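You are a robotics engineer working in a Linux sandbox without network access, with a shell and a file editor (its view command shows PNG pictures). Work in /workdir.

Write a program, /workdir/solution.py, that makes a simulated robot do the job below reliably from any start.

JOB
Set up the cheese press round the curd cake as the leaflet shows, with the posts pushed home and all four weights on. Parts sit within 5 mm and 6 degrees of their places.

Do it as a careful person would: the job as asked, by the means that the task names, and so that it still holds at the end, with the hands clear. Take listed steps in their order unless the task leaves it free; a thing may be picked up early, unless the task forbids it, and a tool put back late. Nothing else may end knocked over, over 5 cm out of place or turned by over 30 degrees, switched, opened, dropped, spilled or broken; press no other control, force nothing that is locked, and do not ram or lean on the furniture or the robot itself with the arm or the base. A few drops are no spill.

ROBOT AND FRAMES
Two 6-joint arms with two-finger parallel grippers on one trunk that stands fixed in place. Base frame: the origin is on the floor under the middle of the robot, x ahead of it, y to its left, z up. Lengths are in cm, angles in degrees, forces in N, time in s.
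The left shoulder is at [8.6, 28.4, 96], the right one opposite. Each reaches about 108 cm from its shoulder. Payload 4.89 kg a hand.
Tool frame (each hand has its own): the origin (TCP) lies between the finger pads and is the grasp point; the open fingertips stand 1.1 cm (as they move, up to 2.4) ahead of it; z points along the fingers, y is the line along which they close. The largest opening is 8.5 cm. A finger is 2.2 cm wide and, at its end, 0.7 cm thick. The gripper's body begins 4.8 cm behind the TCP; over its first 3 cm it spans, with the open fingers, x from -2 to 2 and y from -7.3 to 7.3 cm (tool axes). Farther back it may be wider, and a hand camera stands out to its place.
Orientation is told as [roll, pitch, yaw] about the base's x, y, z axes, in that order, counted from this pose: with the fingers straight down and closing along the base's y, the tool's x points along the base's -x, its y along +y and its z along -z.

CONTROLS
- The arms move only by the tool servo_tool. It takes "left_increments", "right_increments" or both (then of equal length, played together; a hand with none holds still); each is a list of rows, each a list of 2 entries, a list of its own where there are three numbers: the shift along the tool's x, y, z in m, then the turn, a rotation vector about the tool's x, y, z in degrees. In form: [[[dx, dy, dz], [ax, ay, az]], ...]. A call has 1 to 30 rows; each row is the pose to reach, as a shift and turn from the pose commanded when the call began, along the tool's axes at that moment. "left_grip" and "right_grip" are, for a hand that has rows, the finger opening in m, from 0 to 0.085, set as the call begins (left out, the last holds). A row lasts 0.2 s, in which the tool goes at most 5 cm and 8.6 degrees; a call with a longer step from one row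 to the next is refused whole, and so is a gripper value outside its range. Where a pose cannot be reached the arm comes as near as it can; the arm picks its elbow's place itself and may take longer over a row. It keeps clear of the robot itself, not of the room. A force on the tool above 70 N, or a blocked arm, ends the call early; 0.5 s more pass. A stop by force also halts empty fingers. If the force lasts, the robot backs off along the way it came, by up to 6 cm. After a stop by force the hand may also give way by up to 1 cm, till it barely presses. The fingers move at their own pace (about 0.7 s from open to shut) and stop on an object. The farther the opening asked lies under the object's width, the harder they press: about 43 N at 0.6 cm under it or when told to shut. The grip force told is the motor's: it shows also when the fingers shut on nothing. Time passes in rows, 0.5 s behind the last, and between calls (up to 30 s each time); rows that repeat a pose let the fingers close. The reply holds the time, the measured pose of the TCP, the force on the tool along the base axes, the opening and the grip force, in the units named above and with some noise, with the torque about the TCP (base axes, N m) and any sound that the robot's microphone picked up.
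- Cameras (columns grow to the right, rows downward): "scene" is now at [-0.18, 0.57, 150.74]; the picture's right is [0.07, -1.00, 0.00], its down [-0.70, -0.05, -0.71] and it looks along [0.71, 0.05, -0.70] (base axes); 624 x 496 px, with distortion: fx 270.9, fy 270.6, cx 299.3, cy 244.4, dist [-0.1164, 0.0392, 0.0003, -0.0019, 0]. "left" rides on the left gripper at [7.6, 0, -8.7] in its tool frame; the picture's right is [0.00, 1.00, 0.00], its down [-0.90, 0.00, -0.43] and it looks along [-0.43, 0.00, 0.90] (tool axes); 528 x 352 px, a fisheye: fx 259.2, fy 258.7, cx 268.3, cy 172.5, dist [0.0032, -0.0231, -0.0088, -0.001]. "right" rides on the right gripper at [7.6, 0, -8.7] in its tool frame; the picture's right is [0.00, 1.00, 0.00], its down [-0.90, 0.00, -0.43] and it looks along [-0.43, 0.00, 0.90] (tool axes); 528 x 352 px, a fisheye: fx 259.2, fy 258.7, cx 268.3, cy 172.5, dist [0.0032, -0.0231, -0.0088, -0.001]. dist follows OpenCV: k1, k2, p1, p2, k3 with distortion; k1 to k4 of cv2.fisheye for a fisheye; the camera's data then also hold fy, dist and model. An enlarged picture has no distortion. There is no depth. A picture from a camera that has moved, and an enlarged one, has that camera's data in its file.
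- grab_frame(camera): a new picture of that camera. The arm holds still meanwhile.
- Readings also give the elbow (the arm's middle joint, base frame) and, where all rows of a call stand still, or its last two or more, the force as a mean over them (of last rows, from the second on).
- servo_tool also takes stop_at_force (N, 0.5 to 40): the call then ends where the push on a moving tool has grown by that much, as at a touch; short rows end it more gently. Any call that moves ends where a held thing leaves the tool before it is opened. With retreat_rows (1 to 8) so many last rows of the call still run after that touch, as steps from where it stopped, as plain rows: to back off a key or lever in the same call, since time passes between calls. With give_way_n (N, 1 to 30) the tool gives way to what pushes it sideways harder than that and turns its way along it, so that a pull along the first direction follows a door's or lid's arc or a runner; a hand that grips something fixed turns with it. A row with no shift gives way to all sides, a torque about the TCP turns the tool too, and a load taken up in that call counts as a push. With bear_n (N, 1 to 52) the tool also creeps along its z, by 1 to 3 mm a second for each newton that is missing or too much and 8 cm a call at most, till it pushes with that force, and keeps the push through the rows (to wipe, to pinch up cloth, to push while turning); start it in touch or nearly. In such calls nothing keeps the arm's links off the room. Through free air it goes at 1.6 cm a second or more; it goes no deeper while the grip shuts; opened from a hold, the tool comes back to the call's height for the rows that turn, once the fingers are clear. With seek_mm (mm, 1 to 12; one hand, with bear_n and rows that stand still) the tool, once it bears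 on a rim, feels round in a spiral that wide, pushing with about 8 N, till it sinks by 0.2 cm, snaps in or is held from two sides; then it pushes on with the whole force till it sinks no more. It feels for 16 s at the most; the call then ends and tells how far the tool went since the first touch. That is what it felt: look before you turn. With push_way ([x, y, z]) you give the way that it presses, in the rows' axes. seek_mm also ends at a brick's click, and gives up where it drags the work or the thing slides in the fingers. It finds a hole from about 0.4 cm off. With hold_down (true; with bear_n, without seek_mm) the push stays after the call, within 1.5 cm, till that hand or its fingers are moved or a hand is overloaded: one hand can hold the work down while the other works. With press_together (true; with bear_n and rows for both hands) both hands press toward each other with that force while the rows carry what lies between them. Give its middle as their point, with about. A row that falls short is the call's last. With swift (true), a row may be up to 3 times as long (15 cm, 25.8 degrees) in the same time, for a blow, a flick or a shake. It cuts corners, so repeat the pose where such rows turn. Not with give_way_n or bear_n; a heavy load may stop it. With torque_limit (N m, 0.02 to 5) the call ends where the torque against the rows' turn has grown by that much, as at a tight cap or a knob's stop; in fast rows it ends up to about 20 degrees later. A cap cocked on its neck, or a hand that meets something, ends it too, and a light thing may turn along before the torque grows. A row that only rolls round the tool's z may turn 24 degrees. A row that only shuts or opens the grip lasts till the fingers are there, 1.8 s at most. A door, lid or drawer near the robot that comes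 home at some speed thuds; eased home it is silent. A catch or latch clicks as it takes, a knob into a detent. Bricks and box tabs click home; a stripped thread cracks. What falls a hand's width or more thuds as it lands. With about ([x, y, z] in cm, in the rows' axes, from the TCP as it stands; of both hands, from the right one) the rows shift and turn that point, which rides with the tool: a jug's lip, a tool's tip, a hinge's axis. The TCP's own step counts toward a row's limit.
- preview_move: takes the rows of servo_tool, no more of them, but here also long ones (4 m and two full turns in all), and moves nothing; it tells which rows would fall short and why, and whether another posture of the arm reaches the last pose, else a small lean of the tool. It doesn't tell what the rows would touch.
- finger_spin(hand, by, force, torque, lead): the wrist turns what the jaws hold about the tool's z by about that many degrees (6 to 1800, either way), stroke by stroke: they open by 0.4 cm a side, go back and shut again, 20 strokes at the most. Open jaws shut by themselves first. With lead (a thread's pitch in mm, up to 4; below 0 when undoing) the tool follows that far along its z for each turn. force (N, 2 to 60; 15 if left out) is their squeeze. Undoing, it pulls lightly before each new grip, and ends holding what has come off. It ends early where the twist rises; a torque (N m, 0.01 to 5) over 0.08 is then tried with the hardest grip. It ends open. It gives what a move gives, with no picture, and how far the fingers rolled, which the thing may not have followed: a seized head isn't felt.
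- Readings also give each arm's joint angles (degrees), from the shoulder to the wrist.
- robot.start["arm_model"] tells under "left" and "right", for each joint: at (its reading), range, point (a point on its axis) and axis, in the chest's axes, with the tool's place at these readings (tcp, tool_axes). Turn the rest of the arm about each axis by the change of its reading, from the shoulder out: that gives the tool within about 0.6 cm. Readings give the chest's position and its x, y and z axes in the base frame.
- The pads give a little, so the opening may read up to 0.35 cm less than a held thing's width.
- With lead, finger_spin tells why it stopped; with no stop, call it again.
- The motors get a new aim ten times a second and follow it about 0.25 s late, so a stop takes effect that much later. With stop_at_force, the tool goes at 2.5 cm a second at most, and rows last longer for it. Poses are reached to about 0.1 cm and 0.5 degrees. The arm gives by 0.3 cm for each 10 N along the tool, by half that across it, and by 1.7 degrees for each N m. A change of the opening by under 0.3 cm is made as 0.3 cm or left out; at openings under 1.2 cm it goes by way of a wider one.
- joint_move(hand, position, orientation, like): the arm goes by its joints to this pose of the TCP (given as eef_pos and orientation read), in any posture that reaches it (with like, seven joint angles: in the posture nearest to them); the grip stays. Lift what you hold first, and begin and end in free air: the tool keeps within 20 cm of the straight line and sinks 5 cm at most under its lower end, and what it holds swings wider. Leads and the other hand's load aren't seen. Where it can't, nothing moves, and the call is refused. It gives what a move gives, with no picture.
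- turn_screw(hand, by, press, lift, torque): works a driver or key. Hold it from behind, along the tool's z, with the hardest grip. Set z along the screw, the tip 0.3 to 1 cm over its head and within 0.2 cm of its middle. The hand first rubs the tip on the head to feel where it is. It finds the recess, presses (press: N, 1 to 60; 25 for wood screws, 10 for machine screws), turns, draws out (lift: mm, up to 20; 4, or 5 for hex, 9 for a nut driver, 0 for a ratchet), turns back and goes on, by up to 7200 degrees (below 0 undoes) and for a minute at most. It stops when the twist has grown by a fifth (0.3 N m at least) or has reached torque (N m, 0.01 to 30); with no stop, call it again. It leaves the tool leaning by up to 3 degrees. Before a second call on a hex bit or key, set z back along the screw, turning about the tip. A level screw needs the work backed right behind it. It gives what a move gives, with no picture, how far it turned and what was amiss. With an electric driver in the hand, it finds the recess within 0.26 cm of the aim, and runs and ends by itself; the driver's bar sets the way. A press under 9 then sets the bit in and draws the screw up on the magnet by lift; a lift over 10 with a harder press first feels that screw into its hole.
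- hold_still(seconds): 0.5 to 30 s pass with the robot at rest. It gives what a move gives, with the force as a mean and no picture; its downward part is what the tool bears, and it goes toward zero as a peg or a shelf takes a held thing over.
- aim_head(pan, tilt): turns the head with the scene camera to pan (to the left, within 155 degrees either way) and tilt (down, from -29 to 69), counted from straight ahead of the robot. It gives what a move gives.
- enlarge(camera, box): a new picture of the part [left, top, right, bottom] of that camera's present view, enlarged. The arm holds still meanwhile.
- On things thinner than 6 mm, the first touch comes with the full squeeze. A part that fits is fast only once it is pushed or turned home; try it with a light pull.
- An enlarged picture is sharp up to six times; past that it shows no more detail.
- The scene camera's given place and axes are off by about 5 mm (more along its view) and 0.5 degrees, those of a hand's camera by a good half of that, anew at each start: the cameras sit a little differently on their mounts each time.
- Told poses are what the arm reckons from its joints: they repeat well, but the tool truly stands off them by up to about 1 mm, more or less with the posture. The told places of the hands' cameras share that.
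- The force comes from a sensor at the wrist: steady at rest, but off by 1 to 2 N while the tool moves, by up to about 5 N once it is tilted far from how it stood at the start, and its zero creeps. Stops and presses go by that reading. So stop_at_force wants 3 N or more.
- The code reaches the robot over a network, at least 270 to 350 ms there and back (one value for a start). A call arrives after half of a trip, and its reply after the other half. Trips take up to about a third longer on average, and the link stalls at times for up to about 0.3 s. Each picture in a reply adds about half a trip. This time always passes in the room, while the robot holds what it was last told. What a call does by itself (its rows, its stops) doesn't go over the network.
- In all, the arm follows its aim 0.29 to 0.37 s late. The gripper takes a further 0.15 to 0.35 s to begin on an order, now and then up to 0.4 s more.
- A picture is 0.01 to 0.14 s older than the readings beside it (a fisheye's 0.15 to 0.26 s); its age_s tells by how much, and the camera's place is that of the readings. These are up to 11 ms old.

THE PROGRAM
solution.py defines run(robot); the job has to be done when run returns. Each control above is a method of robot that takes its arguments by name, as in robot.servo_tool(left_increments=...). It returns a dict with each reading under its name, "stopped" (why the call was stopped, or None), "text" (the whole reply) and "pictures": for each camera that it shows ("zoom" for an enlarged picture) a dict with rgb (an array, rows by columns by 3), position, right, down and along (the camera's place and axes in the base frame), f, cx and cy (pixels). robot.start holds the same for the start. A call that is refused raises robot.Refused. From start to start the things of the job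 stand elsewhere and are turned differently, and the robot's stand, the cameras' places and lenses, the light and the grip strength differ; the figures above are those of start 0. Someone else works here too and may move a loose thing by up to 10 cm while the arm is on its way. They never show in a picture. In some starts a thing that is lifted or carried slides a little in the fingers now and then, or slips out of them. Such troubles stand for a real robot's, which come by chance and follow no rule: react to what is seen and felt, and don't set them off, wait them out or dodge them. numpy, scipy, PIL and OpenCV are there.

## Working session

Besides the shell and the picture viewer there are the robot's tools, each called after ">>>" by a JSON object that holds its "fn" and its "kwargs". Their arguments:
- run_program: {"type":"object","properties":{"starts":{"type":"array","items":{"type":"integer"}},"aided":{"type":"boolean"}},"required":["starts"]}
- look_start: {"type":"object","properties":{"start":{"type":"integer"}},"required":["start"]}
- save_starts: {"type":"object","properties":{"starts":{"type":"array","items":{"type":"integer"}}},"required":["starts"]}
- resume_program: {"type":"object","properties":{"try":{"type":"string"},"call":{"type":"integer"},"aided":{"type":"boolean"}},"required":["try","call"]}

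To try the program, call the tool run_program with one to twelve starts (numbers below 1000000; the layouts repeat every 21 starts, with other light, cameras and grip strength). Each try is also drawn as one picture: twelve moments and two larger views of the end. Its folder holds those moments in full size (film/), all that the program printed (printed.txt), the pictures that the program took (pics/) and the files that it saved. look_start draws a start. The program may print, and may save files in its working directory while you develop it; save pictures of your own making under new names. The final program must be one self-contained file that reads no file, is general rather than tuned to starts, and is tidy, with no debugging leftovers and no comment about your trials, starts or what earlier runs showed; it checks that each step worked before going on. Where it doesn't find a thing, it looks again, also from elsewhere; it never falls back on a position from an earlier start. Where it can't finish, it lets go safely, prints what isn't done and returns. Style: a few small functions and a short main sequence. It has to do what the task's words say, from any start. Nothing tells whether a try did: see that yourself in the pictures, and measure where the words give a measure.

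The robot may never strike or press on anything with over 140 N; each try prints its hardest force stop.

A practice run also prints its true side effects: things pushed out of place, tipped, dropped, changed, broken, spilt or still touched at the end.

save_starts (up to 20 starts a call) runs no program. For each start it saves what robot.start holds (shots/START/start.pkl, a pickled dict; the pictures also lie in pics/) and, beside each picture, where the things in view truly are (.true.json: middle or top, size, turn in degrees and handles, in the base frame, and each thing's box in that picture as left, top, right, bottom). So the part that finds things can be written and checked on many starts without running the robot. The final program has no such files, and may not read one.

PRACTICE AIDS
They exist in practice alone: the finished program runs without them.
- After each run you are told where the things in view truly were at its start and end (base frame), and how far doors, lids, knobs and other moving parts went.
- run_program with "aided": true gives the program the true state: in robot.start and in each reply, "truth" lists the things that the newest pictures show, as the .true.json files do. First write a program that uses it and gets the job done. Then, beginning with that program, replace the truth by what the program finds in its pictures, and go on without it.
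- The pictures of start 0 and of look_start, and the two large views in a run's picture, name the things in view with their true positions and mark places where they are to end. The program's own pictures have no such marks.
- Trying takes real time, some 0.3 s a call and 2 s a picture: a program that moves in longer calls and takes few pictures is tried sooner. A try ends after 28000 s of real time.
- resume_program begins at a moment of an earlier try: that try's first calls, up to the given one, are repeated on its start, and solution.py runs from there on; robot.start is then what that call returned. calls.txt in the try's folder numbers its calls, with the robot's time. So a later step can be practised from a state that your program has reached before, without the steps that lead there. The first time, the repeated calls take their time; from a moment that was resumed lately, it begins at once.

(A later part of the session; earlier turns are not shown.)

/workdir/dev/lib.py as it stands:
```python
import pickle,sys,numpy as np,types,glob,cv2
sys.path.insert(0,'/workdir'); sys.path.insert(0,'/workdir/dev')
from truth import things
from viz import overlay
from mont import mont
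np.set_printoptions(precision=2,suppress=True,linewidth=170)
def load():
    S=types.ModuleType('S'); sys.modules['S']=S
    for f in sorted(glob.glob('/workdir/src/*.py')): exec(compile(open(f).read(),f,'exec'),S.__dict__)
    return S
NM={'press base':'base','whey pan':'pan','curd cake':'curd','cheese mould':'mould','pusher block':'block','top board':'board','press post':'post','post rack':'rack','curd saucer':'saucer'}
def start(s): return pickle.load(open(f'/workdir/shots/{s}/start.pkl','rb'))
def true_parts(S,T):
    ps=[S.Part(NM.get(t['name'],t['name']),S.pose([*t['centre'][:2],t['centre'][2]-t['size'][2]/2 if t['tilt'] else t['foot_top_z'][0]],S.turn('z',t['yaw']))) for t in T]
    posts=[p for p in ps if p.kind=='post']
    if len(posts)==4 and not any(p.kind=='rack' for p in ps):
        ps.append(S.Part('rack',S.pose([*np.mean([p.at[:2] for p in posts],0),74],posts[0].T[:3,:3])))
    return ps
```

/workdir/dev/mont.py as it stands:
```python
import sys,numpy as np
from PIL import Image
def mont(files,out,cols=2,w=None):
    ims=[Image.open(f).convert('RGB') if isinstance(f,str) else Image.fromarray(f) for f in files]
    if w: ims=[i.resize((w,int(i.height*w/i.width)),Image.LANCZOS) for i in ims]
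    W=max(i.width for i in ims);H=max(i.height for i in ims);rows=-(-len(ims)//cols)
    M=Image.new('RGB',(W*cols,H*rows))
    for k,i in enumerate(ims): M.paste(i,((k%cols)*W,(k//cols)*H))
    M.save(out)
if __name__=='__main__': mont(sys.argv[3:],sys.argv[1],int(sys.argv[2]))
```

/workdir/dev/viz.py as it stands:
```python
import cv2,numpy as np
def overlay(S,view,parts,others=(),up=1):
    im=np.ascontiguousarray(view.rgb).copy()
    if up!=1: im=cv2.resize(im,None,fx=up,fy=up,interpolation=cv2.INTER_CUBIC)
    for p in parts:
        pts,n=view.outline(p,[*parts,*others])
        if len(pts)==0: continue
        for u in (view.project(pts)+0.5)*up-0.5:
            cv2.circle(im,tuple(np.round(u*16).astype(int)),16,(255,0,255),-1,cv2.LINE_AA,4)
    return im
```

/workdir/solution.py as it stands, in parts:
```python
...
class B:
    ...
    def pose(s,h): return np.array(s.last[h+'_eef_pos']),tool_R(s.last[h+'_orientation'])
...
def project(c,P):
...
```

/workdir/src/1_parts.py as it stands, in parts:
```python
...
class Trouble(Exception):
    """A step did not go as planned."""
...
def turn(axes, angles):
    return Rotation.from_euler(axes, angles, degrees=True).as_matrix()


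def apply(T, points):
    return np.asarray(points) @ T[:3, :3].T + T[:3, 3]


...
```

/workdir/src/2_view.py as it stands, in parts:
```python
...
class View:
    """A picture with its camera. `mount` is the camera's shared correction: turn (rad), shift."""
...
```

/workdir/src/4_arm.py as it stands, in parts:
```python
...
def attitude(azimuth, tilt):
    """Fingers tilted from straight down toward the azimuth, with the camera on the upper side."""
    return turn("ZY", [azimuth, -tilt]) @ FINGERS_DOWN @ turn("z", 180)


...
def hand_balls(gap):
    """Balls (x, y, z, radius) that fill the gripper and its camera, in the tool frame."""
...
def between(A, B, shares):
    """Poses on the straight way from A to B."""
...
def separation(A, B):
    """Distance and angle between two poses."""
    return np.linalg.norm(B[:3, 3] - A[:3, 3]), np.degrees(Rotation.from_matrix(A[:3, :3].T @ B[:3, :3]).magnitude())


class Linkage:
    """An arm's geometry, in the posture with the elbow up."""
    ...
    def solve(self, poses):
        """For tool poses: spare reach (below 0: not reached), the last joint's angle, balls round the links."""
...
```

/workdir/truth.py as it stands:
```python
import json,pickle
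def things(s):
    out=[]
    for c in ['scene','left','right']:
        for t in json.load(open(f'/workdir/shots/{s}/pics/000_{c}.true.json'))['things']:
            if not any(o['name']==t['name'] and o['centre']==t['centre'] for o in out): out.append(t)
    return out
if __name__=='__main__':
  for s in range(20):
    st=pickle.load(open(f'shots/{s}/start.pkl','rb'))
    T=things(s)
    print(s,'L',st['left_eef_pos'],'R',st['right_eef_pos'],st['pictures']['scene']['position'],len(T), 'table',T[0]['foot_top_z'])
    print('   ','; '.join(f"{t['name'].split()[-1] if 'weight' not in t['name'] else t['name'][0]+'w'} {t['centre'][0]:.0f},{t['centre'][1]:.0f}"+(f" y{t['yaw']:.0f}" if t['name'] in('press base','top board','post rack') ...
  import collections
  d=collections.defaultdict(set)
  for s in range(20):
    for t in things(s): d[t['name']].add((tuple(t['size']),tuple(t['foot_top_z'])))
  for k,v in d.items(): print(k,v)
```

```bash
cd /workdir; df -h . | tail -1; cat > src/6_rig.py <<'E'

# ---------------------------------------------------------------- driving the robot

CAMERA_PLACE = np.array([7.6, 0.0, -8.65])
CAMERA_AXES = np.array([[0, -0.903, -0.43], [1, 0, 0], [0, -0.43, 0.903]])


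def eased(distance, angle, stride):
    """Shares of a straight move, one to a row, that start and end slowly."""
    for count in itertools.count(1):
        speeds = np.minimum(np.minimum(np.arange(1, count + 1), np.arange(count, 0, -1)), 3)
        if max(distance / stride, angle / 7.5) * speeds.max() <= speeds.sum():
            return np.cumsum(speeds) / speeds.sum()


class Arm(Linkage):
    def __init__(self, rig, name):
        super().__init__(rig.reading["arm_model"][name], np.array(rig.reading["chest position"]))
        self.rig, self.name = rig, name
        self.home = np.array([44.0, np.sign(self.origin[1]) * 48, 112.0])

    def read(self, what):
        return np.array(self.rig.reading[f"{self.name}_{what}"], float)

    @property
    def T(self):
        return pose(self.read("eef_pos"), turn("xyz", self.read("orientation")) @ FINGERS_DOWN)

    @property
    def gap(self):
        return float(self.read("finger_gap"))

    def servo(self, poses, gap=None, **options):
        """One call through these poses. Returns why it stopped early, or None."""
        steps = np.linalg.inv(self.T) @ np.array(poses)
        turns = Rotation.from_matrix(steps[:, :3, :3]).as_rotvec(degrees=True)
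        options[f"{self.name}_increments"] = np.stack([steps[:, :3, 3] / 100, turns], 1).tolist()
        if gap is not None:
            options[f"{self.name}_grip"] = gap / 100
        return self.rig.call("servo_tool", **options)["stopped"]

    def move(self, goal, stride=4.0, gap=None, **options):
        """A straight move, `stride` to a row at most. Returns why it stopped early, or None."""
        while True:
            poses = between(self.T, goal, [*eased(*separation(self.T, goal), stride), 1])
            stopped = self.servo(poses[:30], gap, **options)
            if stopped or len(poses) <= 30:
                return stopped

    def travel(self, way, stride=4.0, gap=None):
        for goal in way:
            stopped = self.move(goal, stride, gap)
            if stopped:
                raise Trouble(f"the {self.name} arm was stopped on its way: {stopped}")

    def settle(self, goal):
        """Corrects what a move left over."""
        for _ in range(3):
            distance, angle = separation(self.T, goal)
            if distance > 0.05 or angle > 0.2:
                self.travel([goal], 2.0)

    def grip(self, gap):
        self.servo([self.T] * 5, gap)

    def parked(self, roll):
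        """The home pose, fingers down, with the last joint at this angle."""
        T = pose(self.home, FINGERS_DOWN)
        return T @ pose([0, 0, 0], turn("z", roll - self.solve(T[None])[1][0]))

    def roll_to(self, roll):
        now = self.solve(self.T[None])[1][0]
        self.travel([self.parked(r) for r in np.linspace(now, roll, int(abs(roll - now) / 170) + 2)[1:]])


class Rig:
    """The robot: its arms, its cameras and its newest readings."""

    def __init__(self, robot):
        self.robot, self.reading = robot, dict(robot.start)
        self.arms = [Arm(self, "left"), Arm(self, "right")]
        self.mounts = {name: np.zeros(6) for name in ("left", "right", "scene")}
        self.lenses = dict(robot.start["pictures"])

    def call(self, control, **arguments):
        try:
            reply = getattr(self.robot, control)(**arguments)
        except self.robot.Refused as refusal:
            raise Trouble(f"{control} was refused: {refusal}") from refusal
        self.reading.update(reply)
        return reply

    def view(self, camera, picture):
        balls = []
        for arm in self.arms:
            centres, radii = arm.balls(arm.T[None], hand_balls(arm.gap))
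            balls.append(np.c_[centres[0], radii + 0.15])
            if arm.name == camera:
                picture = {**picture, "position": apply(arm.T, CAMERA_PLACE)}
        return View(picture, self.mounts[camera], np.vstack(balls))

    def sight(self, camera):
        """What the camera takes in as it stands now, without a new picture."""
        picture = self.lenses[camera]
        for arm in self.arms:
            if arm.name == camera:
                picture = {**picture, **dict(zip(("right", "down", "along"), (arm.T[:3, :3] @ CAMERA_AXES).T))}
        return self.view(camera, picture)

    def aim_head(self, pan, tilt):
        self.call("aim_head", pan=pan, tilt=tilt)
        self.lenses["scene"] = self.call("grab_frame", camera="scene")["pictures"]["scene"]

    def look(self, camera, points):
        """An enlarged picture that holds these points as far as the camera takes them in."""
        sight = self.sight(camera)
        size = np.array(sight.rgb.shape[1::-1])
        uv = sight.project(np.asarray(points))
        half = np.clip(np.ptp(uv, axis=0) / 2 + 5, size / 11, size * [0.38, 0.5])
        middle = np.clip((uv.min(0) + uv.max(0)) / 2, half + size * [0.06, 0], size * [0.94, 1] - half)
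        box = [int(v) for v in (*(middle - half), *(middle + half))]
        return self.view(camera, self.call("enlarge", camera=camera, box=box)["pictures"]["zoom"])

E
cat > dev/harness.py <<'E'

# ---- development harness
import pickle as _pk, time as _tm, traceback as _tb
_LOG=open('log.txt','w'); _VIEWS=[]; _RIG=[None]; _N=[0]; _PICS=[0]
np.set_printoptions(precision=2,suppress=True,linewidth=200)
def log(*a):
    r=_RIG[0]; print(f"[{_N[0]} {r.reading['time_s'] if r else 0}]",*a,file=_LOG,flush=True)
_call=Rig.call
def _call2(self,control,**kw):
    _RIG[0]=self; _N[0]+=1
    r=_call(self,control,**kw)
    if control in('enlarge','grab_frame'): _PICS[0]+=1
    if control=='servo_tool':
        h='left' if 'left_increments' in kw else 'right'
        extra={k:v for k,v in kw.items() if 'increments' not in k}
        known=('time_s','left_e','right_e','left_o','right_o','left_f','right_f','left_t','right_t','left_g','right_g','left_j','right_j','chest','head','left joints','right joints','left_mean','right_mean')
        more=[l for l in r['text'].split('\n') if not l.startswith(known)]
        log('   .',h[0],len(kw[h+'_increments']),r[h+'_eef_pos'],r[h+'_orientation'],'F',r.get(h+'_mean force',r[h+'_ft_force']),'gap',r[h+'_finger_gap'],r[h+'_gripper_force'],extra or '',more or '')
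    return r
Rig.call=_call2
_look=Rig.look
def _look2(self,camera,points):
    v=_look(self,camera,points)
    import sys; f=sys._getframe(1); tag='<'.join(g.f_code.co_name for g in (f,f.f_back) if g)
    v.index=len(_VIEWS); job=globals().get('_JOB',[None])[0]
    _VIEWS.append(dict(n=_N[0],pic=_PICS[0],tag=tag,camera=camera,data={k:x for k,x in v.data.items() if k!='rgb'},mount=v.mount.copy(),balls=v.robot_balls,
        tools={a.name:(a.T,a.gap) for a in self.arms},truth=self.reading.get('truth'),parts=[(p.kind,p.T.copy()) for p in job.parts] if job else None))
    log('   look',v.index,camera,tag,round(v.data['f']))
    return v
Rig.look=_look2
_run=run
def run(robot):
    t=_tm.process_time()
    try: _run(robot)
    except Exception: log(_tb.format_exc()); print(_tb.format_exc()[-600:])
    finally: log('END cpu',_tm.process_time()-t); _pk.dump(_VIEWS,open('views.pkl','wb'))
E
cat > dev/build.sh <<'E'
#!/bin/bash
# build.sh [extra files]: sources + extras + harness -> solution.py
cd /workdir; cat src/*.py "$@" dev/harness.py > solution.py; python3 -m py_compile solution.py
E
chmod +x dev/build.sh
cat >> dev/lib.py <<'E'
from PIL import Image
def load_views(S,run):
    d=glob.glob(f'/workdir/runs/{run:03d}_*')[0]
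    files=sorted([f for f in glob.glob(d+'/pics/*.png') if not f.split('/')[-1].startswith('000_')],key=lambda f:int(f.split('/')[-1].split('_')[0]))
    out=[]
    for r in pickle.load(open(d+'/views.pkl','rb')):
        v=S.View({**r['data'],'rgb':np.array(Image.open(files[r['pic']-1]).convert('RGB'))},r['mount'],r['balls']); v.rec=r; v.start=int(d.split('start')[-1]); out.append(v)
    return out
E
cat > dev/e1.py <<'E'
def run(robot):
    rig=Rig(robot)
    for arm in rig.arms:
        arm.travel([pose([*arm.T[:2,3],112],FINGERS_DOWN),pose(arm.home,FINGERS_DOWN)])
    rig.aim_head(0,42)
    for y in (45,0,-45):
        rig.look('scene',list(itertools.product([60,112],[y-24,y+24],[74,84])))
    for arm in rig.arms:
        s=np.sign(arm.origin[1])
        arm.travel([pose([70,s*14,106],FINGERS_DOWN)])
        rig.look(arm.name,list(itertools.product([62,108],[s*14-25,s*14+25],[74])))
        arm.travel([pose(arm.home,FINGERS_DOWN)])
        arm.roll_to(-150*s)
        for y,az in ((40,-25),(8,-45)):
            arm.travel([pose([84,s*y,108],attitude(s*az,28))])
            log(arm.solve(arm.T[None])[:2])
            rig.look(arm.name,list(itertools.product([62,108],[s*y-25,s*y+25],[74])))
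        arm.travel([arm.parked(-150*s)])
E
python3 - <<'E'
import sys; sys.path.insert(0,'dev')
from lib import *
S=load(); st=start(0); L=S.Linkage(st['arm_model']['left'],np.array(st['chest position']))
print(L.solve(np.array([S.pose([84,40,108],S.attitude(-25,28)),S.pose([84,8,108],S.attitude(-45,28))]))[:2])
E
```

```text
/dev/vda        252G  1.5G   80G   2% /
(array([17.05, 10.77]), array([-144.64, -148.28]))
```

```bash
cd /workdir; dev/build.sh dev/e1.py
```

```text
(no output)
```

>>> {"fn": "run_program", "kwargs": {"starts": [0,6,8,14,15,17], "aided": true}}

```text
start 0: the program ran to its end; ended at 70 s after 29 calls; force stops 0; side effects: none; picture: runs/006_start0/film.png
truly, at the start (base frame, cm): press base middle [85.9, 7.6, 76.0], turned -91.0 degrees; whey pan middle [71.5, 29.2, 75.0], turned 86.0 degrees; curd cake middle [96.9, 38.0, 76.5], turned -106.0 degrees; cheese mould middle [104.2, 57.2, 77.7], turned 101.0 degrees; follower middle [66.3, 10.0, 75.8], turned 15.0 degrees; pusher block middle [72.1, 18.4, 76.5], turned 69.0 degrees; top board middle [91.0, -18.4, 80.1], turned -86.0 degrees; large weight middle [68.7, -14.9, 75.4], turned -170.0 degrees; large weight middle [80.0, -33.8, 75.4], turned 74.0 degrees; small weight middle [74.0, -0.1, 75.0], turned -96.0 degrees; small weight middle [65.4, -2.4, 75.0], turned 80.0 degrees; press post middle [77.6, 50.5, 84.4], turned -125.0 degrees; press post middle [82.5, 47.0, 84.4], turned -125.0 degrees; press post middle [74.1, 45.6, 84.4], turned -125.0 degrees; press post middle [79.0, 42.1, 84.4], turned -125.0 degrees
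truly, at the end (base frame, cm): press base middle [85.9, 7.6, 76.0], turned -91.0 degrees; whey pan middle [71.5, 29.2, 75.0], turned 86.0 degrees; curd cake middle [96.9, 38.0, 76.5], turned -106.0 degrees; cheese mould middle [104.2, 57.2, 77.7], turned 101.0 degrees; follower middle [66.3, 10.0, 75.8], turned 15.0 degrees; pusher block middle [72.1, 18.4, 76.5], turned 69.0 degrees; top board middle [91.0, -18.4, 80.1], turned -86.0 degrees; large weight middle [68.7, -14.9, 75.4], turned -170.0 degrees; large weight middle [80.0, -33.8, 75.4], turned 74.0 degrees; small weight middle [74.0, -0.1, 75.0], turned -96.0 degrees; small weight middle [65.4, -2.4, 75.0], turned 80.0 degrees; press post middle [77.6, 50.5, 84.4], turned -125.0 degrees; press post middle [82.5, 47.0, 84.4], turned -125.0 degrees; press post middle [74.1, 45.6, 84.4], turned -125.0 degrees; press post middle [79.0, 42.1, 84.4], turned -125.0 degrees

start 6: the program ran to its end; ended at 69 s after 29 calls; force stops 0; side effects: none; picture: runs/006_start6/film.png
truly, at the start (base frame, cm): press base middle [86.4, -7.8, 76.0], turned 95.0 degrees; whey pan middle [68.2, 0.4, 75.0], turned -25.0 degrees; curd cake middle [104.2, 7.5, 76.9], turned 108.0 degrees; cheese mould middle [75.8, 12.9, 77.7], turned -159.0 degrees; follower middle [68.1, 32.0, 75.8], turned -26.0 degrees; pusher block middle [66.3, -21.5, 76.5], turned -37.0 degrees; top board middle [82.0, -33.8, 80.1], turned -170.0 degrees; large weight middle [66.0, -31.5, 75.4], turned -166.0 degrees; large weight middle [68.3, -54.2, 75.4], turned 80.0 degrees; small weight middle [76.7, -57.5, 75.0], turned -167.0 degrees; small weight middle [85.7, -56.1, 75.0], turned 165.0 degrees; press post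 middle [85.6, 33.8, 84.4], turned -126.0 degrees; press post middle [90.4, 30.3, 84.4], turned -126.0 degrees; press post middle [82.0, 29.0, 84.4], turned -126.0 degrees; press post middle [86.9, 25.4, 84.4], turned -126.0 degrees
truly, at the end (base frame, cm): press base middle [86.4, -7.8, 76.0], turned 95.0 degrees; whey pan middle [68.2, 0.4, 75.0], turned -25.0 degrees; curd cake middle [104.2, 7.5, 76.9], turned 108.0 degrees; cheese mould middle [75.8, 12.9, 77.7], turned -159.0 degrees; follower middle [68.1, 32.0, 75.8], turned -26.0 degrees; pusher block middle [66.3, -21.5, 76.5], turned -37.0 degrees; top board middle [82.0, -33.8, 80.1], turned -170.0 degrees; large weight middle [66.0, -31.5, 75.4], turned -166.0 degrees; large weight middle [68.3, -54.2, 75.4], turned 80.0 degrees; small weight middle [76.7, -57.5, 75.0], turned -167.0 degrees; small weight middle [85.7, -56.1, 75.0], turned 165.0 degrees; press post middle [85.6, 33.8, 84.4], turned -126.0 degrees; press post middle [90.4, 30.3, 84.4], turned -126.0 degrees; press post middle [82.0, 29.0, 84.4], turned -126.0 degrees; press post middle [86.9, 25.4, 84.4], turned -126.0 degrees

start 8: the program ran to its end; ended at 70 s after 29 calls; force stops 0; side effects: none; picture: runs/006_start8/film.png
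truly, at the start (base frame, cm): press base middle [79.6, -5.7, 76.0], turned -82.0 degrees; whey pan middle [70.0, 13.7, 75.0], turned 58.0 degrees; curd cake middle [92.9, 36.2, 76.5], turned 48.0 degrees; cheese mould middle [66.0, 29.9, 77.7], turned 68.0 degrees; follower middle [97.0, 8.3, 75.8], turned -119.0 degrees; pusher block middle [69.5, -28.5, 76.5], turned -52.0 degrees; top board middle [93.1, -32.4, 80.1], turned -87.0 degrees; large weight middle [66.3, -17.5, 75.4], turned 96.0 degrees; large weight middle [85.3, -48.5, 75.4], turned -105.0 degrees; small weight middle [71.9, -39.7, 75.0], turned -88.0 degrees; small weight middle [67.1, -50.3, 75.0], turned -129.0 degrees; press post middle [78.8, 38.0, 84.4], turned -122.0 degrees; press post middle [83.9, 34.8, 84.4], turned -122.0 degrees; press post middle [75.6, 32.9, 84.4], turned -122.0 degrees; press post middle [80.6, 29.7, 84.4], turned -122.0 degrees
truly, at the end (base frame, cm): press base middle [79.6, -5.7, 76.0], turned -82.0 degrees; whey pan middle [70.0, 13.7, 75.0], turned 58.0 degrees; curd cake middle [92.9, 36.2, 76.5], turned 48.0 degrees; cheese mould middle [66.0, 29.9, 77.7], turned 68.0 degrees; follower middle [97.0, 8.3, 75.8], turned -119.0 degrees; pusher block middle [69.5, -28.5, 76.5], turned -52.0 degrees; top board middle [93.1, -32.4, 80.1], turned -87.0 degrees; large weight middle [66.3, -17.5, 75.4], turned 96.0 degrees; large weight middle [85.3, -48.5, 75.4], turned -105.0 degrees; small weight middle [71.9, -39.7, 75.0], turned -88.0 degrees; small weight middle [67.1, -50.3, 75.0], turned -129.0 degrees; press post middle [78.8, 38.0, 84.4], turned -122.0 degrees; press post middle [83.9, 34.8, 84.4], turned -122.0 degrees; press post middle [75.6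, 32.9, 84.4], turned -122.0 degrees; press post middle [80.6, 29.7, 84.4], turned -122.0 degrees

start 14: the program ran to its end; ended at 71 s after 29 calls; force stops 0; side effects: none; picture: runs/006_start14/film.png
truly, at the start (base frame, cm): press base middle [91.6, -14.0, 76.0], turned -133.0 degrees; whey pan middle [71.3, 26.0, 75.0], turned -69.0 degrees; curd cake middle [88.8, 11.7, 76.9], turned -41.0 degrees; cheese mould middle [101.9, 22.0, 77.7], turned 105.0 degrees; follower middle [71.0, 6.6, 75.8], turned -12.0 degrees; pusher block middle [72.8, -8.8, 76.5], turned 34.0 degrees; top board middle [89.5, -38.0, 80.1], turned 12.0 degrees; large weight middle [72.6, -24.3, 75.4], turned -61.0 degrees; large weight middle [68.7, -37.3, 75.4], turned -145.0 degrees; small weight middle [90.9, -58.3, 75.0], turned -8.0 degrees; small weight middle [70.5, -52.7, 75.0], turned -48.0 degrees; press post middle [84.0, 32.0, 84.4], turned -90.0 degrees; press post middle [90.0, 32.0, 84.4], turned -90.0 degrees; press post middle [84.0, 26.0, 84.4], turned -90.0 degrees; press post middle [90.0, 26.0, 84.4], turned -90.0 degrees; curd saucer middle [82.8, 7.9, 74.3], turned -86.0 degrees
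truly, at the end (base frame, cm): press base middle [91.6, -14.0, 76.0], turned -133.0 degrees; whey pan middle [71.3, 26.0, 75.0], turned -69.0 degrees; curd cake middle [88.8, 11.7, 76.9], turned -41.0 degrees; cheese mould middle [101.9, 22.0, 77.7], turned 105.0 degrees; follower middle [71.0, 6.6, 75.8], turned -12.0 degrees; pusher block middle [72.8, -8.8, 76.5], turned 34.0 degrees; top board middle [89.5, -38.0, 80.1], turned 12.0 degrees; large weight middle [72.6, -24.3, 75.4], turned -61.0 degrees; large weight middle [68.7, -37.3, 75.4], turned -145.0 degrees; small weight middle [90.9, -58.3, 75.0], turned -8.0 degrees; small weight middle [70.5, -52.7, 75.0], turned -48.0 degrees; press post middle [84.0, 32.0, 84.4], turned -90.0 degrees; press post middle [90.0, 32.0, 84.4], turned -90.0 degrees; press post middle [84.0, 26.0, 84.4], turned -90.0 degrees; press post middle [90.0, 26.0, 84.4], turned -90.0 degrees

start 15: the program ran to its end; ended at 71 s after 29 calls; force stops 0; side effects: none; picture: runs/006_start15/film.png
truly, at the start (base frame, cm): press base middle [89.4, 6.7, 76.0], turned -27.0 degrees; whey pan middle [68.6, 25.0, 75.0], turned -87.0 degrees; curd cake middle [98.4, 41.1, 76.5], turned 4.0 degrees; cheese mould middle [69.8, 38.8, 77.7], turned -162.0 degrees; follower middle [66.2, 14.0, 75.8], turned -110.0 degrees; pusher block middle [71.4, -14.0, 76.5], turned -33.0 degrees; top board middle [89.9, -17.2, 80.1], turned -55.0 degrees; large weight middle [71.6, -3.5, 75.4], turned 101.0 degrees; large weight middle [65.9, -26.7, 75.4], turned -114.0 degrees; small weight middle [97.8, -39.5, 75.0], turned -60.0 degrees; small weight middle [88.4, -36.3, 75.0], turned -135.0 degrees; press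 post middle [82.9, 46.6, 84.4], turned -87.0 degrees; press post middle [88.9, 46.9, 84.4], turned -87.0 degrees; press post middle [83.2, 40.6, 84.4], turned -87.0 degrees; press post middle [89.2, 40.9, 84.4], turned -87.0 degrees; post rack middle [86.1, 43.7, 76.2], turned -87.0 degrees
truly, at the end (base frame, cm): press base middle [89.4, 6.7, 76.0], turned -27.0 degrees; whey pan middle [68.6, 25.0, 75.0], turned -87.0 degrees; curd cake middle [98.4, 41.1, 76.5], turned 4.0 degrees; cheese mould middle [69.8, 38.8, 77.7], turned -162.0 degrees; follower middle [66.2, 14.0, 75.8], turned -110.0 degrees; pusher block middle [71.4, -14.0, 76.5], turned -33.0 degrees; top board middle [89.9, -17.2, 80.1], turned -55.0 degrees; large weight middle [71.6, -3.5, 75.4], turned 101.0 degrees; large weight middle [65.9, -26.7, 75.4], turned -114.0 degrees; small weight middle [97.8, -39.5, 75.0], turned -60.0 degrees; small weight middle [88.4, -36.3, 75.0], turned -135.0 degrees; press post middle [82.9, 46.6, 84.4], turned -87.0 degrees; press post middle [88.9, 46.9, 84.4], turned -87.0 degrees; press post middle [83.2, 40.6, 84.4], turned -87.0 degrees; press post middle [89.2, 40.9, 84.4], turned -87.0 degrees

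start 17: the program ran to its end; ended at 70 s after 29 calls; force stops 0; side effects: none; picture: runs/006_start17/film.png
truly, at the start (base frame, cm): press base middle [79.4, 0.7, 76.0], turned 90.0 degrees; whey pan middle [68.7, 38.2, 75.0], turned 133.0 degrees; curd cake middle [87.1, 26.5, 76.9], turned 178.0 degrees; cheese mould middle [100.5, 44.5, 77.7], turned -139.0 degrees; follower middle [72.2, 20.2, 75.8], turned 80.0 degrees; pusher block middle [90.8, -4.1, 76.5], turned -99.0 degrees; top board middle [90.9, -20.7, 80.1], turned -77.0 degrees; large weight middle [65.8, -2.2, 75.4], turned 67.0 degrees; large weight middle [69.5, -24.8, 75.4], turned 167.0 degrees; small weight middle [70.8, -35.9, 75.0], turned 39.0 degrees; small weight middle [96.5, -38.1, 75.0], turned -43.0 degrees; press post middle [81.9, 50.3, 84.4], turned -105.0 degrees; press post middle [87.7, 48.7, 84.4], turned -105.0 degrees; press post middle [80.4, 44.5, 84.4], turned -105.0 degrees; press post middle [86.2, 42.9, 84.4], turned -105.0 degrees; post rack middle [84.0, 46.6, 76.2], turned -105.0 degrees
truly, at the end (base frame, cm): press base middle [79.4, 0.7, 76.0], turned 90.0 degrees; whey pan middle [68.7, 38.2, 75.0], turned 133.0 degrees; curd cake middle [87.1, 26.5, 76.9], turned 178.0 degrees; cheese mould middle [100.5, 44.5, 77.7], turned -139.0 degrees; follower middle [72.2, 20.2, 75.8], turned 80.0 degrees; pusher block middle [90.8, -4.1, 76.5], turned -99.0 degrees; top board middle [90.9, -20.7, 80.1], turned -77.0 degrees; large weight middle [65.8, -2.2, 75.4], turned 67.0 degrees; large weight middle [69.5, -24.8, 75.4], turned 167.0 degrees; small weight middle [70.8, -35.9, 75.0], turned 39.0 degrees; small weight middle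 [96.5, -38.1, 75.0], turned -43.0 degrees; press post middle [81.9, 50.3, 84.4], turned -105.0 degrees; press post middle [87.7, 48.7, 84.4], turned -105.0 degrees; press post middle [80.4, 44.5, 84.4], turned -105.0 degrees; press post middle [86.2, 42.9, 84.4], turned -105.0 degrees
```

```bash
cd /workdir; ls runs; cat runs/006*/log.txt | cut -c1-200; cd dev; python3 - <<'E'
from lib import *
S=load()
V=load_views(S,6)
mont([v.rgb for v in V],'/workdir/pics/a.png',3,w=500)
E
```

```text
002_start1
003_start1
004_start1
005_start1
006_start0
006_start14
006_start15
006_start17
006_start6
006_start8
[1 1.2]    . l 2 [49.09, 36.66, 112.03] [0.0, 0.0, 0.0] F [0.5, 0.5, -0.2] gap 8.52 0.1  
[2 3.6]    . l 7 [43.99, 48.01, 112.0] [0.0, 0.0, 0.0] F [-0.1, 0.1, -0.6] gap 8.52 0.0  
[3 5.3]    . r 3 [55.68, -6.4, 111.98] [0.1, 0.0, -0.1] F [-0.2, -0.2, -0.2] gap 8.52 0.1  
[4 9.1]    . r 14 [44.06, -48.03, 112.09] [0.1, 0.0, -0.1] F [0.0, 0.3, 0.2] gap 8.52 0.1  
[7 10.4]    look 0 scene run<run 949
[8 10.4]    look 1 scene run<run 1082
[9 10.4]    look 2 scene run<run 949
[10 16.2]    . l 14 [70.02, 14.01, 105.99] [0.0, 0.1, 0.0] F [-0.4, -0.2, -0.1] gap 8.52 0.2  
[11 16.2]    look 3 left run<run 367
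[12 20.5]    . l 14 [43.97, 48.05, 111.9] [0.0, 0.0, 0.0] F [0.2, 0.4, -0.7] gap 8.52 0.0  
[13 24.4]    . l 15 [43.98, 47.95, 112.03] [0.1, 0.0, 89.5] F [0.4, -0.5, -0.2] gap 8.52 0.0  
[14 28.4]    . l 15 [43.97, 47.99, 112.05] [-0.1, 0.1, 179.6] F [0.3, -0.5, -0.6] gap 8.52 0.1  
[15 32.1]    . l 14 [84.07, 39.89, 108.04] [0.1, 28.0, 155.0] F [0.3, 1.1, -0.2] gap 8.52 0.2  
[15 32.1] (array([16.95]), array([-144.7]))
[16 32.1]    look 4 left run<run 278
[17 35.8]    . l 11 [83.91, 8.08, 107.97] [-0.2, 28.0, 134.7] F [0.6, 0.7, -0.6] gap 8.52 0.1  
[17 35.8] (array([10.89]), array([-147.99]))
[18 35.8]    look 5 left run<run 253
[19 40.9]    . l 18 [43.93, 47.87, 112.0] [0.1, -0.1, 179.6] F [0.0, 0.5, -0.6] gap 8.52 0.0  
[20 44.6]    . r 14 [69.86, -13.87, 105.84] [-0.3, -0.1, 0.4] F [-0.7, -0.2, 0.3] gap 8.52 0.1  
[21 44.6]    look 6 right run<run 363
[22 48.9]    . r 14 [43.94, -47.98, 112.07] [0.0, 0.1, -0.1] F [0.3, 0.4, -0.7] gap 8.52 0.1  
[23 52.9]    . r 15 [44.03, -47.99, 111.98] [-0.3, 0.1, -89.7] F [-0.1, -0.2, 0.1] gap 8.52 0.1  
[24 56.9]    . r 15 [44.0, -48.0, 111.99] [0.0, 0.0, -179.6] F [-0.7, 0.0, -0.1] gap 8.52 0.1  
[25 60.6]    . r 14 [83.96, -39.92, 108.18] [0.1, 28.2, -154.8] F [-1.8, -0.7, 1.8] gap 8.52 0.0  
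[25 60.6] (array([17.09]), array([144.56]))
[26 60.6]    look 7 right run<run 278
[27 64.3]    . r 11 [84.0, -7.98, 108.02] [-0.2, 28.0, -135.2] F [-1.3, -1.1, 0.9] gap 8.52 0.0  
[27 64.3] (array([10.73]), array([148.45]))
[28 64.3]    look 8 right run<run 254
[29 69.3]    . r 18 [44.08, -48.07, 112.0] [0.0, 0.2, -179.1] F [-0.2, 0.2, 0.4] gap 8.52 0.1  
[29 69.3] END cpu 0.22264972000000005
[1 1.3]    . l 2 [54.93, 11.29, 111.94] [0.0, -0.1, 0.0] F [0.5, 0.7, -0.3] gap 8.51 0.1  
[2 4.9]    . l 13 [43.94, 47.98, 112.07] [0.0, -0.1, 0.0] F [0.0, -0.7, 0.2] gap 8.51 0.0  
[3 6.9]    . r 5 [65.9, -30.49, 111.98] [0.0, -0.1, -0.1] F [-0.4, 0.0, -0.8] gap 8.51 0.1  
[4 10.1]    . r 11 [44.02, -48.06, 112.07] [0.0, 0.0, -0.1] F [0.2, 0.0, -0.7] gap 8.51 0.1  
[7 11.4]    look 0 scene run<run 955
[8 11.4]    look 1 scene run<run 1091
[9 11.4]    look 2 scene run<run 959
[10 17.1]    . l 14 [70.02, 14.03, 105.92] [-0.1, 0.2, 0.1] F [0.2, 0.6, 0.1] gap 8.51 0.0  
[11 17.1]    look 3 left run<run 366
[12 21.4]    . l 14 [44.01, 48.1, 112.08] [0.1, -0.1, 0.1] F [0.2, 0.3, 0.0] gap 8.51 0.1  
[13 25.4]    . l 15 [44.04, 47.98, 112.0] [0.1, -0.1, 89.3] F [0.1, 0.6, 0.2] gap 8.51 0.1  
[14 29.6]    . l 16 [43.98, 48.0, 111.98] [0.2, 0.0, 179.3] F [0.0, 0.3, 0.2] gap 8.51 0.0  
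[15 33.4]    . l 14 [84.0, 40.18, 107.92] [-0.2, 28.1, 155.2] F [-1.2, -0.1, 1.2] gap 8.51 0.1  
[15 33.4] (array([17.17]), array([-144.82]))
[16 33.4]    look 4 left run<run 278
[17 37.2]    . l 12 [83.98, 8.0, 108.05] [0.1, 27.7, 135.0] F [-1.0, -0.3, 0.9] gap 8.51 0.1  
[17 37.2] (array([10.62]), array([-148.23]))
[18 37.2]    look 5 left run<run 254
[19 42.3]    . l 18 [44.0, 47.95, 111.76] [0.2, 0.2, 179.4] F [0.1, 0.1, 0.0] gap 8.51 0.0  
[20 46.0]    . r 14 [69.89, -13.88, 105.97] [0.0, 0.0, -0.1] F [-0.4, 0.0, -0.4] gap 8.51 0.0  
[21 46.0]    look 6 right run<run 366
[22 50.3]    . r 14 [44.17, -48.16, 112.02] [-0.1, 0.1, 0.4] F [0.3, 0.2, -0.4] gap 8.51 0.1  
[23 54.3]    . r 15 [44.0, -48.01, 112.02] [-0.2, 0.1, -89.4] F [0.0, 0.0, -0.5] gap 8.51 0.0  
[24 58.3]    . r 15 [44.01, -48.03, 112.02] [-0.2, 0.3, -179.7] F [-0.1, 0.1, 0.1] gap 8.51 0.1  
[25 62.1]    . r 14 [83.97, -39.84, 107.91] [0.3, 27.9, -154.8] F [-0.3, 0.8, 0.9] gap 8.51 0.0  
[25 62.1] (array([17.11]), array([144.69]))
[26 62.1]    look 7 right run<run 277
[27 65.8]    . r 11 [83.91, -8.04, 108.06] [-0.3, 28.1, -135.2] F [0.7, 0.7, 1.6] gap 8.51 0.1  
[27 65.8] (array([10.83]), array([148.38]))
[28 65.8]    look 8 right run<run 253
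[29 70.9]    . r 18 [44.07, -48.08, 112.07] [0.1, -0.1, -179.2] F [-0.1, 0.6, -0.4] gap 8.51 0.0  
[29 70.9] END cpu 0.21785216000000007
[1 1.4]    . l 3 [68.62, 34.18, 112.08] [0.0, 0.0, 0.0] F [-0.4, 0.5, 0.4] gap 8.51 0.1  
[2 4.5]    . l 11 [44.05, 47.99, 111.96] [0.0, 0.0, 0.0] F [0.1, 0.3, 0.5] gap 8.51 0.0  
[3 6.5]    . r 5 [53.96, -15.15, 111.97] [0.0, 0.0, 0.0] F [-0.3, 0.3, -0.5] gap 8.51 0.0  
[4 9.8]    . r 12 [44.01, -47.97, 111.99] [0.0, 0.0, 0.0] F [0.5, -0.7, -0.7] gap 8.51 0.1  
[7 11.3]    look 0 scene run<run 951
[8 11.3]    look 1 scene run<run 1088
[9 11.3]    look 2 scene run<run 947
[10 17.3]    . l 14 [69.97, 14.01, 105.97] [0.0, 0.0, -0.1] F [-0.8, 0.9, 0.7] gap 8.51 0.1  
[11 17.3]    look 3 left run<run 365
[12 21.6]    . l 14 [43.97, 48.03, 112.04] [0.0, 0.0, 0.0] F [0.1, 0.2, 0.9] gap 8.51 0.1  
[13 25.5]    . l 15 [43.99, 48.04, 111.99] [0.1, 0.0, 89.7] F [0.5, 0.4, 0.5] gap 8.51 0.0  
[14 29.5]    . l 15 [43.96, 47.96, 111.98] [0.2, -0.1, 179.6] F [0.0, 0.2, 0.4] gap 8.51 0.1  
[15 33.2]    . l 14 [84.0, 39.84, 108.15] [-0.3, 28.2, 154.6] F [-0.9, 1.0, 0.1] gap 8.51 0.1  
[15 33.2] (array([17.07]), array([-144.5]))
[16 33.2]    look 4 left run<run 277
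[17 36.9]    . l 11 [84.0, 7.98, 107.95] [0.3, 27.9, 135.0] F [-0.6, -0.1, 0.2] gap 8.51 0.1  
[17 36.9] (array([10.67]), array([-148.18]))
[18 36.9]    look 5 left run<run 253
[19 42.0]    . l 18 [43.93, 47.92, 112.01] [-0.1, 0.1, 179.5] F [-0.2, 0.3, 0.2] gap 8.51 0.1  
[20 45.8]    . r 14 [70.01, -14.01, 106.04] [0.0, 0.0, 0.0] F [-0.3, -0.2, -0.3] gap 8.51 0.1  
[21 45.8]    look 6 right run<run 367
[22 50.1]    . r 14 [43.93, -48.02, 111.97] [0.0, 0.0, 0.0] F [0.1, 0.4, -0.1] gap 8.51 0.1  
[23 54.0]    . r 15 [44.06, -48.02, 112.04] [-0.1, -0.1, -89.7] F [0.0, 0.0, -0.2] gap 8.51 0.0  
[24 58.0]    . r 15 [43.96, -47.99, 111.98] [-0.2, -0.1, -179.4] F [-0.4, 0.5, -0.3] gap 8.51 0.1  
[25 61.8]    . r 14 [84.02, -39.96, 108.16] [0.1, 28.1, -154.7] F [0.2, 0.2, 0.1] gap 8.51 0.1  
[25 61.8] (array([16.97]), array([144.4]))
[26 61.8]    look 7 right run<run 278
[27 65.5]    . r 11 [84.1, -7.95, 107.96] [0.0, 27.8, -135.1] F [0.5, 0.2, 1.0] gap 8.51 0.1  
[27 65.5] (array([10.59]), array([148.39]))
[28 65.5]    look 8 right run<run 253
[29 70.6]    . r 18 [43.92, -47.97, 111.77] [-0.2, 0.4, -179.5] F [-0.5, 0.4, -0.9] gap 8.51 0.0  
[29 70.6] END cpu 0.22286562999999993
[1 1.8]    . l 5 [68.55, 33.5, 112.0] [0.0, 0.0, 0.0] F [-0.3, -0.1, -0.1] gap 8.53 0.1  
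[2 4.9]    . l 11 [44.0, 47.98, 111.94] [0.0, 0.0, 0.0] F [0.2, -0.3, 0.1] gap 8.53 0.1  
[3 6.3]    . r 2 [64.23, -27.6, 112.01] [0.0, 0.0, 0.0] F [0.7, -0.6, -0.3] gap 8.53 0.2  
[4 9.4]    . r 11 [43.99, -48.04, 111.96] [0.0, 0.0, 0.0] F [0.2, 0.6, 0.0] gap 8.53 0.0  
[7 10.8]    look 0 scene run<run 975
[8 10.8]    look 1 scene run<run 1101
[9 10.8]    look 2 scene run<run 963
[10 16.7]    . l 14 [69.95, 14.07, 106.06] [0.0, 0.0, 0.0] F [-0.3, 0.3, -0.1] gap 8.53 0.0  
[11 16.7]    look 3 left run<run 367
[12 20.9]    . l 14 [44.04, 48.02, 111.92] [0.0, 0.0, 0.0] F [0.0, -0.3, 0.0] gap 8.53 0.0  
[13 24.9]    . l 15 [44.05, 48.02, 112.08] [0.1, 0.0, 89.5] F [0.4, -0.2, -0.1] gap 8.53 0.0  
[14 28.8]    . l 15 [44.0, 47.99, 112.01] [0.2, 0.0, 179.6] F [0.0, -0.1, -0.2] gap 8.53 0.0  
[15 32.6]    . l 14 [83.95, 39.95, 108.02] [-0.4, 28.0, 155.0] F [-1.2, -0.1, -0.4] gap 8.53 0.0  
[15 32.6] (array([17.14]), array([-144.85]))
[16 32.6]    look 4 left run<run 280
[17 36.1]    . l 11 [83.9, 7.96, 108.06] [0.1, 28.3, 135.1] F [-0.7, 0.1, 0.1] gap 8.53 0.0  
[17 36.1] (array([10.91]), array([-148.4]))
[18 36.1]    look 5 left run<run 253
[19 41.2]    . l 18 [44.21, 48.17, 112.26] [-0.2, -0.1, 178.9] F [0.3, -0.5, 0.1] gap 8.53 0.0  
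[20 45.0]    . r 14 [69.99, -13.97, 106.0] [0.0, 0.1, 0.0] F [-0.5, 0.6, -0.3] gap 8.53 0.1  
[21 45.0]    look 6 right run<run 367
[22 49.2]    . r 14 [43.97, -48.04, 112.01] [0.0, 0.0, 0.0] F [0.0, 0.4, 0.0] gap 8.53 0.0  
[23 53.2]    . r 15 [44.0, -48.06, 111.98] [-0.1, 0.0, -89.3] F [0.1, 0.6, 0.0] gap 8.53 0.1  
[24 57.3]    . r 16 [44.03, -48.01, 111.97] [0.1, 0.1, -179.5] F [0.2, -0.1, 0.0] gap 8.53 0.0  
[25 61.1]    . r 14 [84.06, -39.98, 108.02] [0.0, 27.9, -155.1] F [-1.3, 0.0, -1.1] gap 8.53 0.0  
[25 61.1] (array([16.93]), array([144.8]))
[26 61.1]    look 7 right run<run 278
[27 64.8]    . r 11 [83.98, -8.03, 108.17] [0.2, 28.1, -134.9] F [0.1, 0.7, -1.5] gap 8.53 0.2  
[27 64.8] (array([10.76]), array([148.27]))
[28 64.8]    look 8 right run<run 254
[29 69.9]    . r 18 [43.97, -48.06, 111.84] [-0.2, 0.1, -179.2] F [-0.5, 0.4, 0.4] gap 8.53 0.0  
[29 69.9] END cpu 0.21792662000000007
[1 1.5]    . l 3 [42.37, 56.88, 111.96] [0.0, 0.0, 0.0] F [0.1, 0.9, 1.3] gap 8.52 0.1  
[2 3.5]    . l 5 [43.95, 47.99, 112.07] [0.0, 0.0, 0.0] F [-0.4, -0.1, 1.1] gap 8.52 0.1  
[3 5.1]    . r 3 [51.95, -30.37, 111.98] [0.0, 0.0, 0.0] F [-0.1, -0.7, -0.2] gap 8.52 0.0  
[4 7.7]    . r 8 [44.09, -48.0, 112.01] [0.0, 0.0, 0.0] F [-0.1, -0.1, -1.0] gap 8.52 0.0  
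[7 9.1]    look 0 scene run<run 962
[8 9.1]    look 1 scene run<run 1101
[9 9.1]    look 2 scene run<run 960
[10 14.9]    . l 14 [70.06, 13.96, 105.92] [0.0, 0.0, 0.0] F [0.0, 0.8, 0.1] gap 8.52 0.1  
[11 14.9]    look 3 left run<run 365
[12 19.3]    . l 14 [43.95, 48.01, 112.05] [0.0, 0.0, 0.0] F [0.4, -0.6, 0.5] gap 8.52 0.0  
[13 23.3]    . l 15 [44.05, 48.05, 112.03] [0.1, 0.0, 89.7] F [-0.2, -0.5, 0.6] gap 8.52 0.2  
[14 27.3]    . l 15 [43.99, 47.93, 111.97] [-0.3, 0.0, 179.2] F [-0.1, 0.4, 0.2] gap 8.52 0.1  
[15 31.1]    . l 14 [83.97, 40.08, 108.09] [0.3, 28.1, 155.4] F [0.0, -0.6, 1.9] gap 8.52 0.3  
[15 31.1] (array([17.05]), array([-144.88]))
[16 31.1]    look 4 left run<run 278
[17 35.0]    . l 12 [83.97, 7.97, 108.04] [0.0, 27.9, 135.1] F [0.0, -0.9, 1.0] gap 8.52 0.0  
[17 35.0] (array([10.74]), array([-148.4]))
[18 35.0]    look 5 left run<run 254
[19 40.1]    . l 18 [44.16, 48.21, 111.8] [0.0, 0.2, 179.3] F [-0.2, -0.6, 0.3] gap 8.52 0.1  
[20 43.9]    . r 14 [69.92, -13.96, 105.94] [0.0, 0.0, 0.0] F [-0.7, -1.1, -0.7] gap 8.52 0.1  
[21 43.9]    look 6 right run<run 366
[22 48.2]    . r 14 [44.01, -48.0, 112.06] [0.0, 0.0, 0.0] F [0.3, -0.6, -0.1] gap 8.52 0.1  
[23 52.2]    . r 15 [44.02, -48.07, 112.02] [-0.1, 0.0, -89.4] F [-0.7, -1.0, 0.1] gap 8.52 0.1  
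[24 56.3]    . r 15 [44.02, -48.0, 112.04] [-0.2, 0.0, -179.5] F [-0.4, -0.5, -0.7] gap 8.52 0.0  
[25 60.1]    . r 14 [83.97, -39.97, 107.92] [0.5, 27.8, -154.8] F [0.4, -0.9, 0.5] gap 8.52 0.1  
[25 60.1] (array([17.09]), array([144.67]))
[26 60.1]    look 7 right run<run 278
[27 63.8]    . r 11 [84.05, -8.03, 108.2] [0.0, 28.0, -135.1] F [0.2, -1.1, 0.7] gap 8.52 0.1  
[27 63.8] (array([10.64]), array([148.37]))
[28 63.8]    look 8 right run<run 254
[29 68.9]    . r 18 [44.03, -48.04, 111.75] [-0.4, 0.2, -179.3] F [0.0, -0.4, 0.4] gap 8.52 0.0  
[29 68.9] END cpu 0.23389405000000008
[1 1.9]    . l 5 [39.62, 60.19, 112.01] [0.0, 0.0, 0.0] F [0.1, 0.1, 0.0] gap 8.53 0.0  
[2 4.3]    . l 7 [44.02, 47.97, 111.99] [0.0, 0.0, 0.0] F [0.2, 0.0, 0.2] gap 8.53 0.0  
[3 5.9]    . r 3 [53.96, -28.09, 111.96] [-0.1, -0.1, 0.0] F [-0.2, 0.0, -0.3] gap 8.53 0.0  
[4 8.7]    . r 9 [43.99, -47.96, 111.98] [-0.1, 0.0, 0.0] F [-0.2, 0.1, -0.3] gap 8.53 0.1  
[7 10.1]    look 0 scene run<run 957
[8 10.1]    look 1 scene run<run 1095
[9 10.1]    look 2 scene run<run 956
[10 15.9]    . l 14 [69.99, 14.02, 105.97] [0.0, 0.1, 0.0] F [-0.1, 0.2, 0.4] gap 8.53 0.1  
[11 15.9]    look 3 left run<run 367
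[12 20.1]    . l 14 [44.0, 47.98, 112.01] [-0.1, 0.0, 0.0] F [0.3, -0.5, 0.1] gap 8.53 0.0  
[13 24.2]    . l 15 [44.0, 47.99, 112.01] [0.1, 0.0, 89.9] F [-0.2, -0.7, 0.2] gap 8.53 0.1  
[14 28.1]    . l 15 [44.02, 48.07, 112.01] [-0.1, 0.3, 179.1] F [-0.4, -0.2, 0.4] gap 8.53 0.1  
[15 32.0]    . l 14 [83.97, 40.01, 107.83] [0.0, 28.0, 155.1] F [0.2, -0.8, 0.0] gap 8.53 0.1  
[15 32.0] (array([17.18]), array([-144.73]))
[16 32.0]    look 4 left run<run 277
[17 35.9]    . l 12 [84.01, 7.98, 108.06] [0.2, 27.8, 135.0] F [-0.7, -0.4, -0.2] gap 8.53 0.3  
[17 35.9] (array([10.64]), array([-148.19]))
[18 35.9]    look 5 left run<run 253
[19 41.0]    . l 18 [43.89, 47.97, 111.82] [0.0, 0.1, 179.6] F [0.2, -0.4, 0.6] gap 8.53 0.0  
[20 44.8]    . r 14 [69.99, -14.01, 106.12] [0.3, 0.1, 0.0] F [0.0, 0.1, 0.4] gap 8.53 0.0  
[21 44.8]    look 6 right run<run 367
[22 49.0]    . r 14 [44.07, -48.0, 112.02] [0.1, -0.1, 0.0] F [0.1, -0.3, 0.0] gap 8.53 0.1  
[23 53.0]    . r 15 [44.02, -48.0, 112.02] [0.1, -0.2, -89.4] F [-0.3, 0.3, -0.1] gap 8.53 0.0  
[24 57.0]    . r 15 [43.92, -48.03, 112.05] [0.0, -0.1, -179.5] F [-0.3, -0.1, 0.2] gap 8.53 0.1  
[25 60.8]    . r 14 [84.02, -40.01, 107.89] [-0.1, 27.8, -155.3] F [-0.7, -1.2, 0.7] gap 8.53 0.0  
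[25 60.8] (array([17.03]), array([144.93]))
[26 60.8]    look 7 right run<run 278
[27 64.7]    . r 12 [83.89, -8.01, 108.0] [0.1, 28.0, -134.9] F [-0.5, -1.6, 0.9] gap 8.53 0.0  
[27 64.7] (array([10.88]), array([148.24]))
[28 64.7]    look 8 right run<run 253
[29 69.9]    . r 18 [44.12, -48.12, 111.92] [-0.1, 0.1, -179.1] F [0.0, 0.4, 0.3] gap 8.53 0.1  
[29 69.9] END cpu 0.21699461000000003
```

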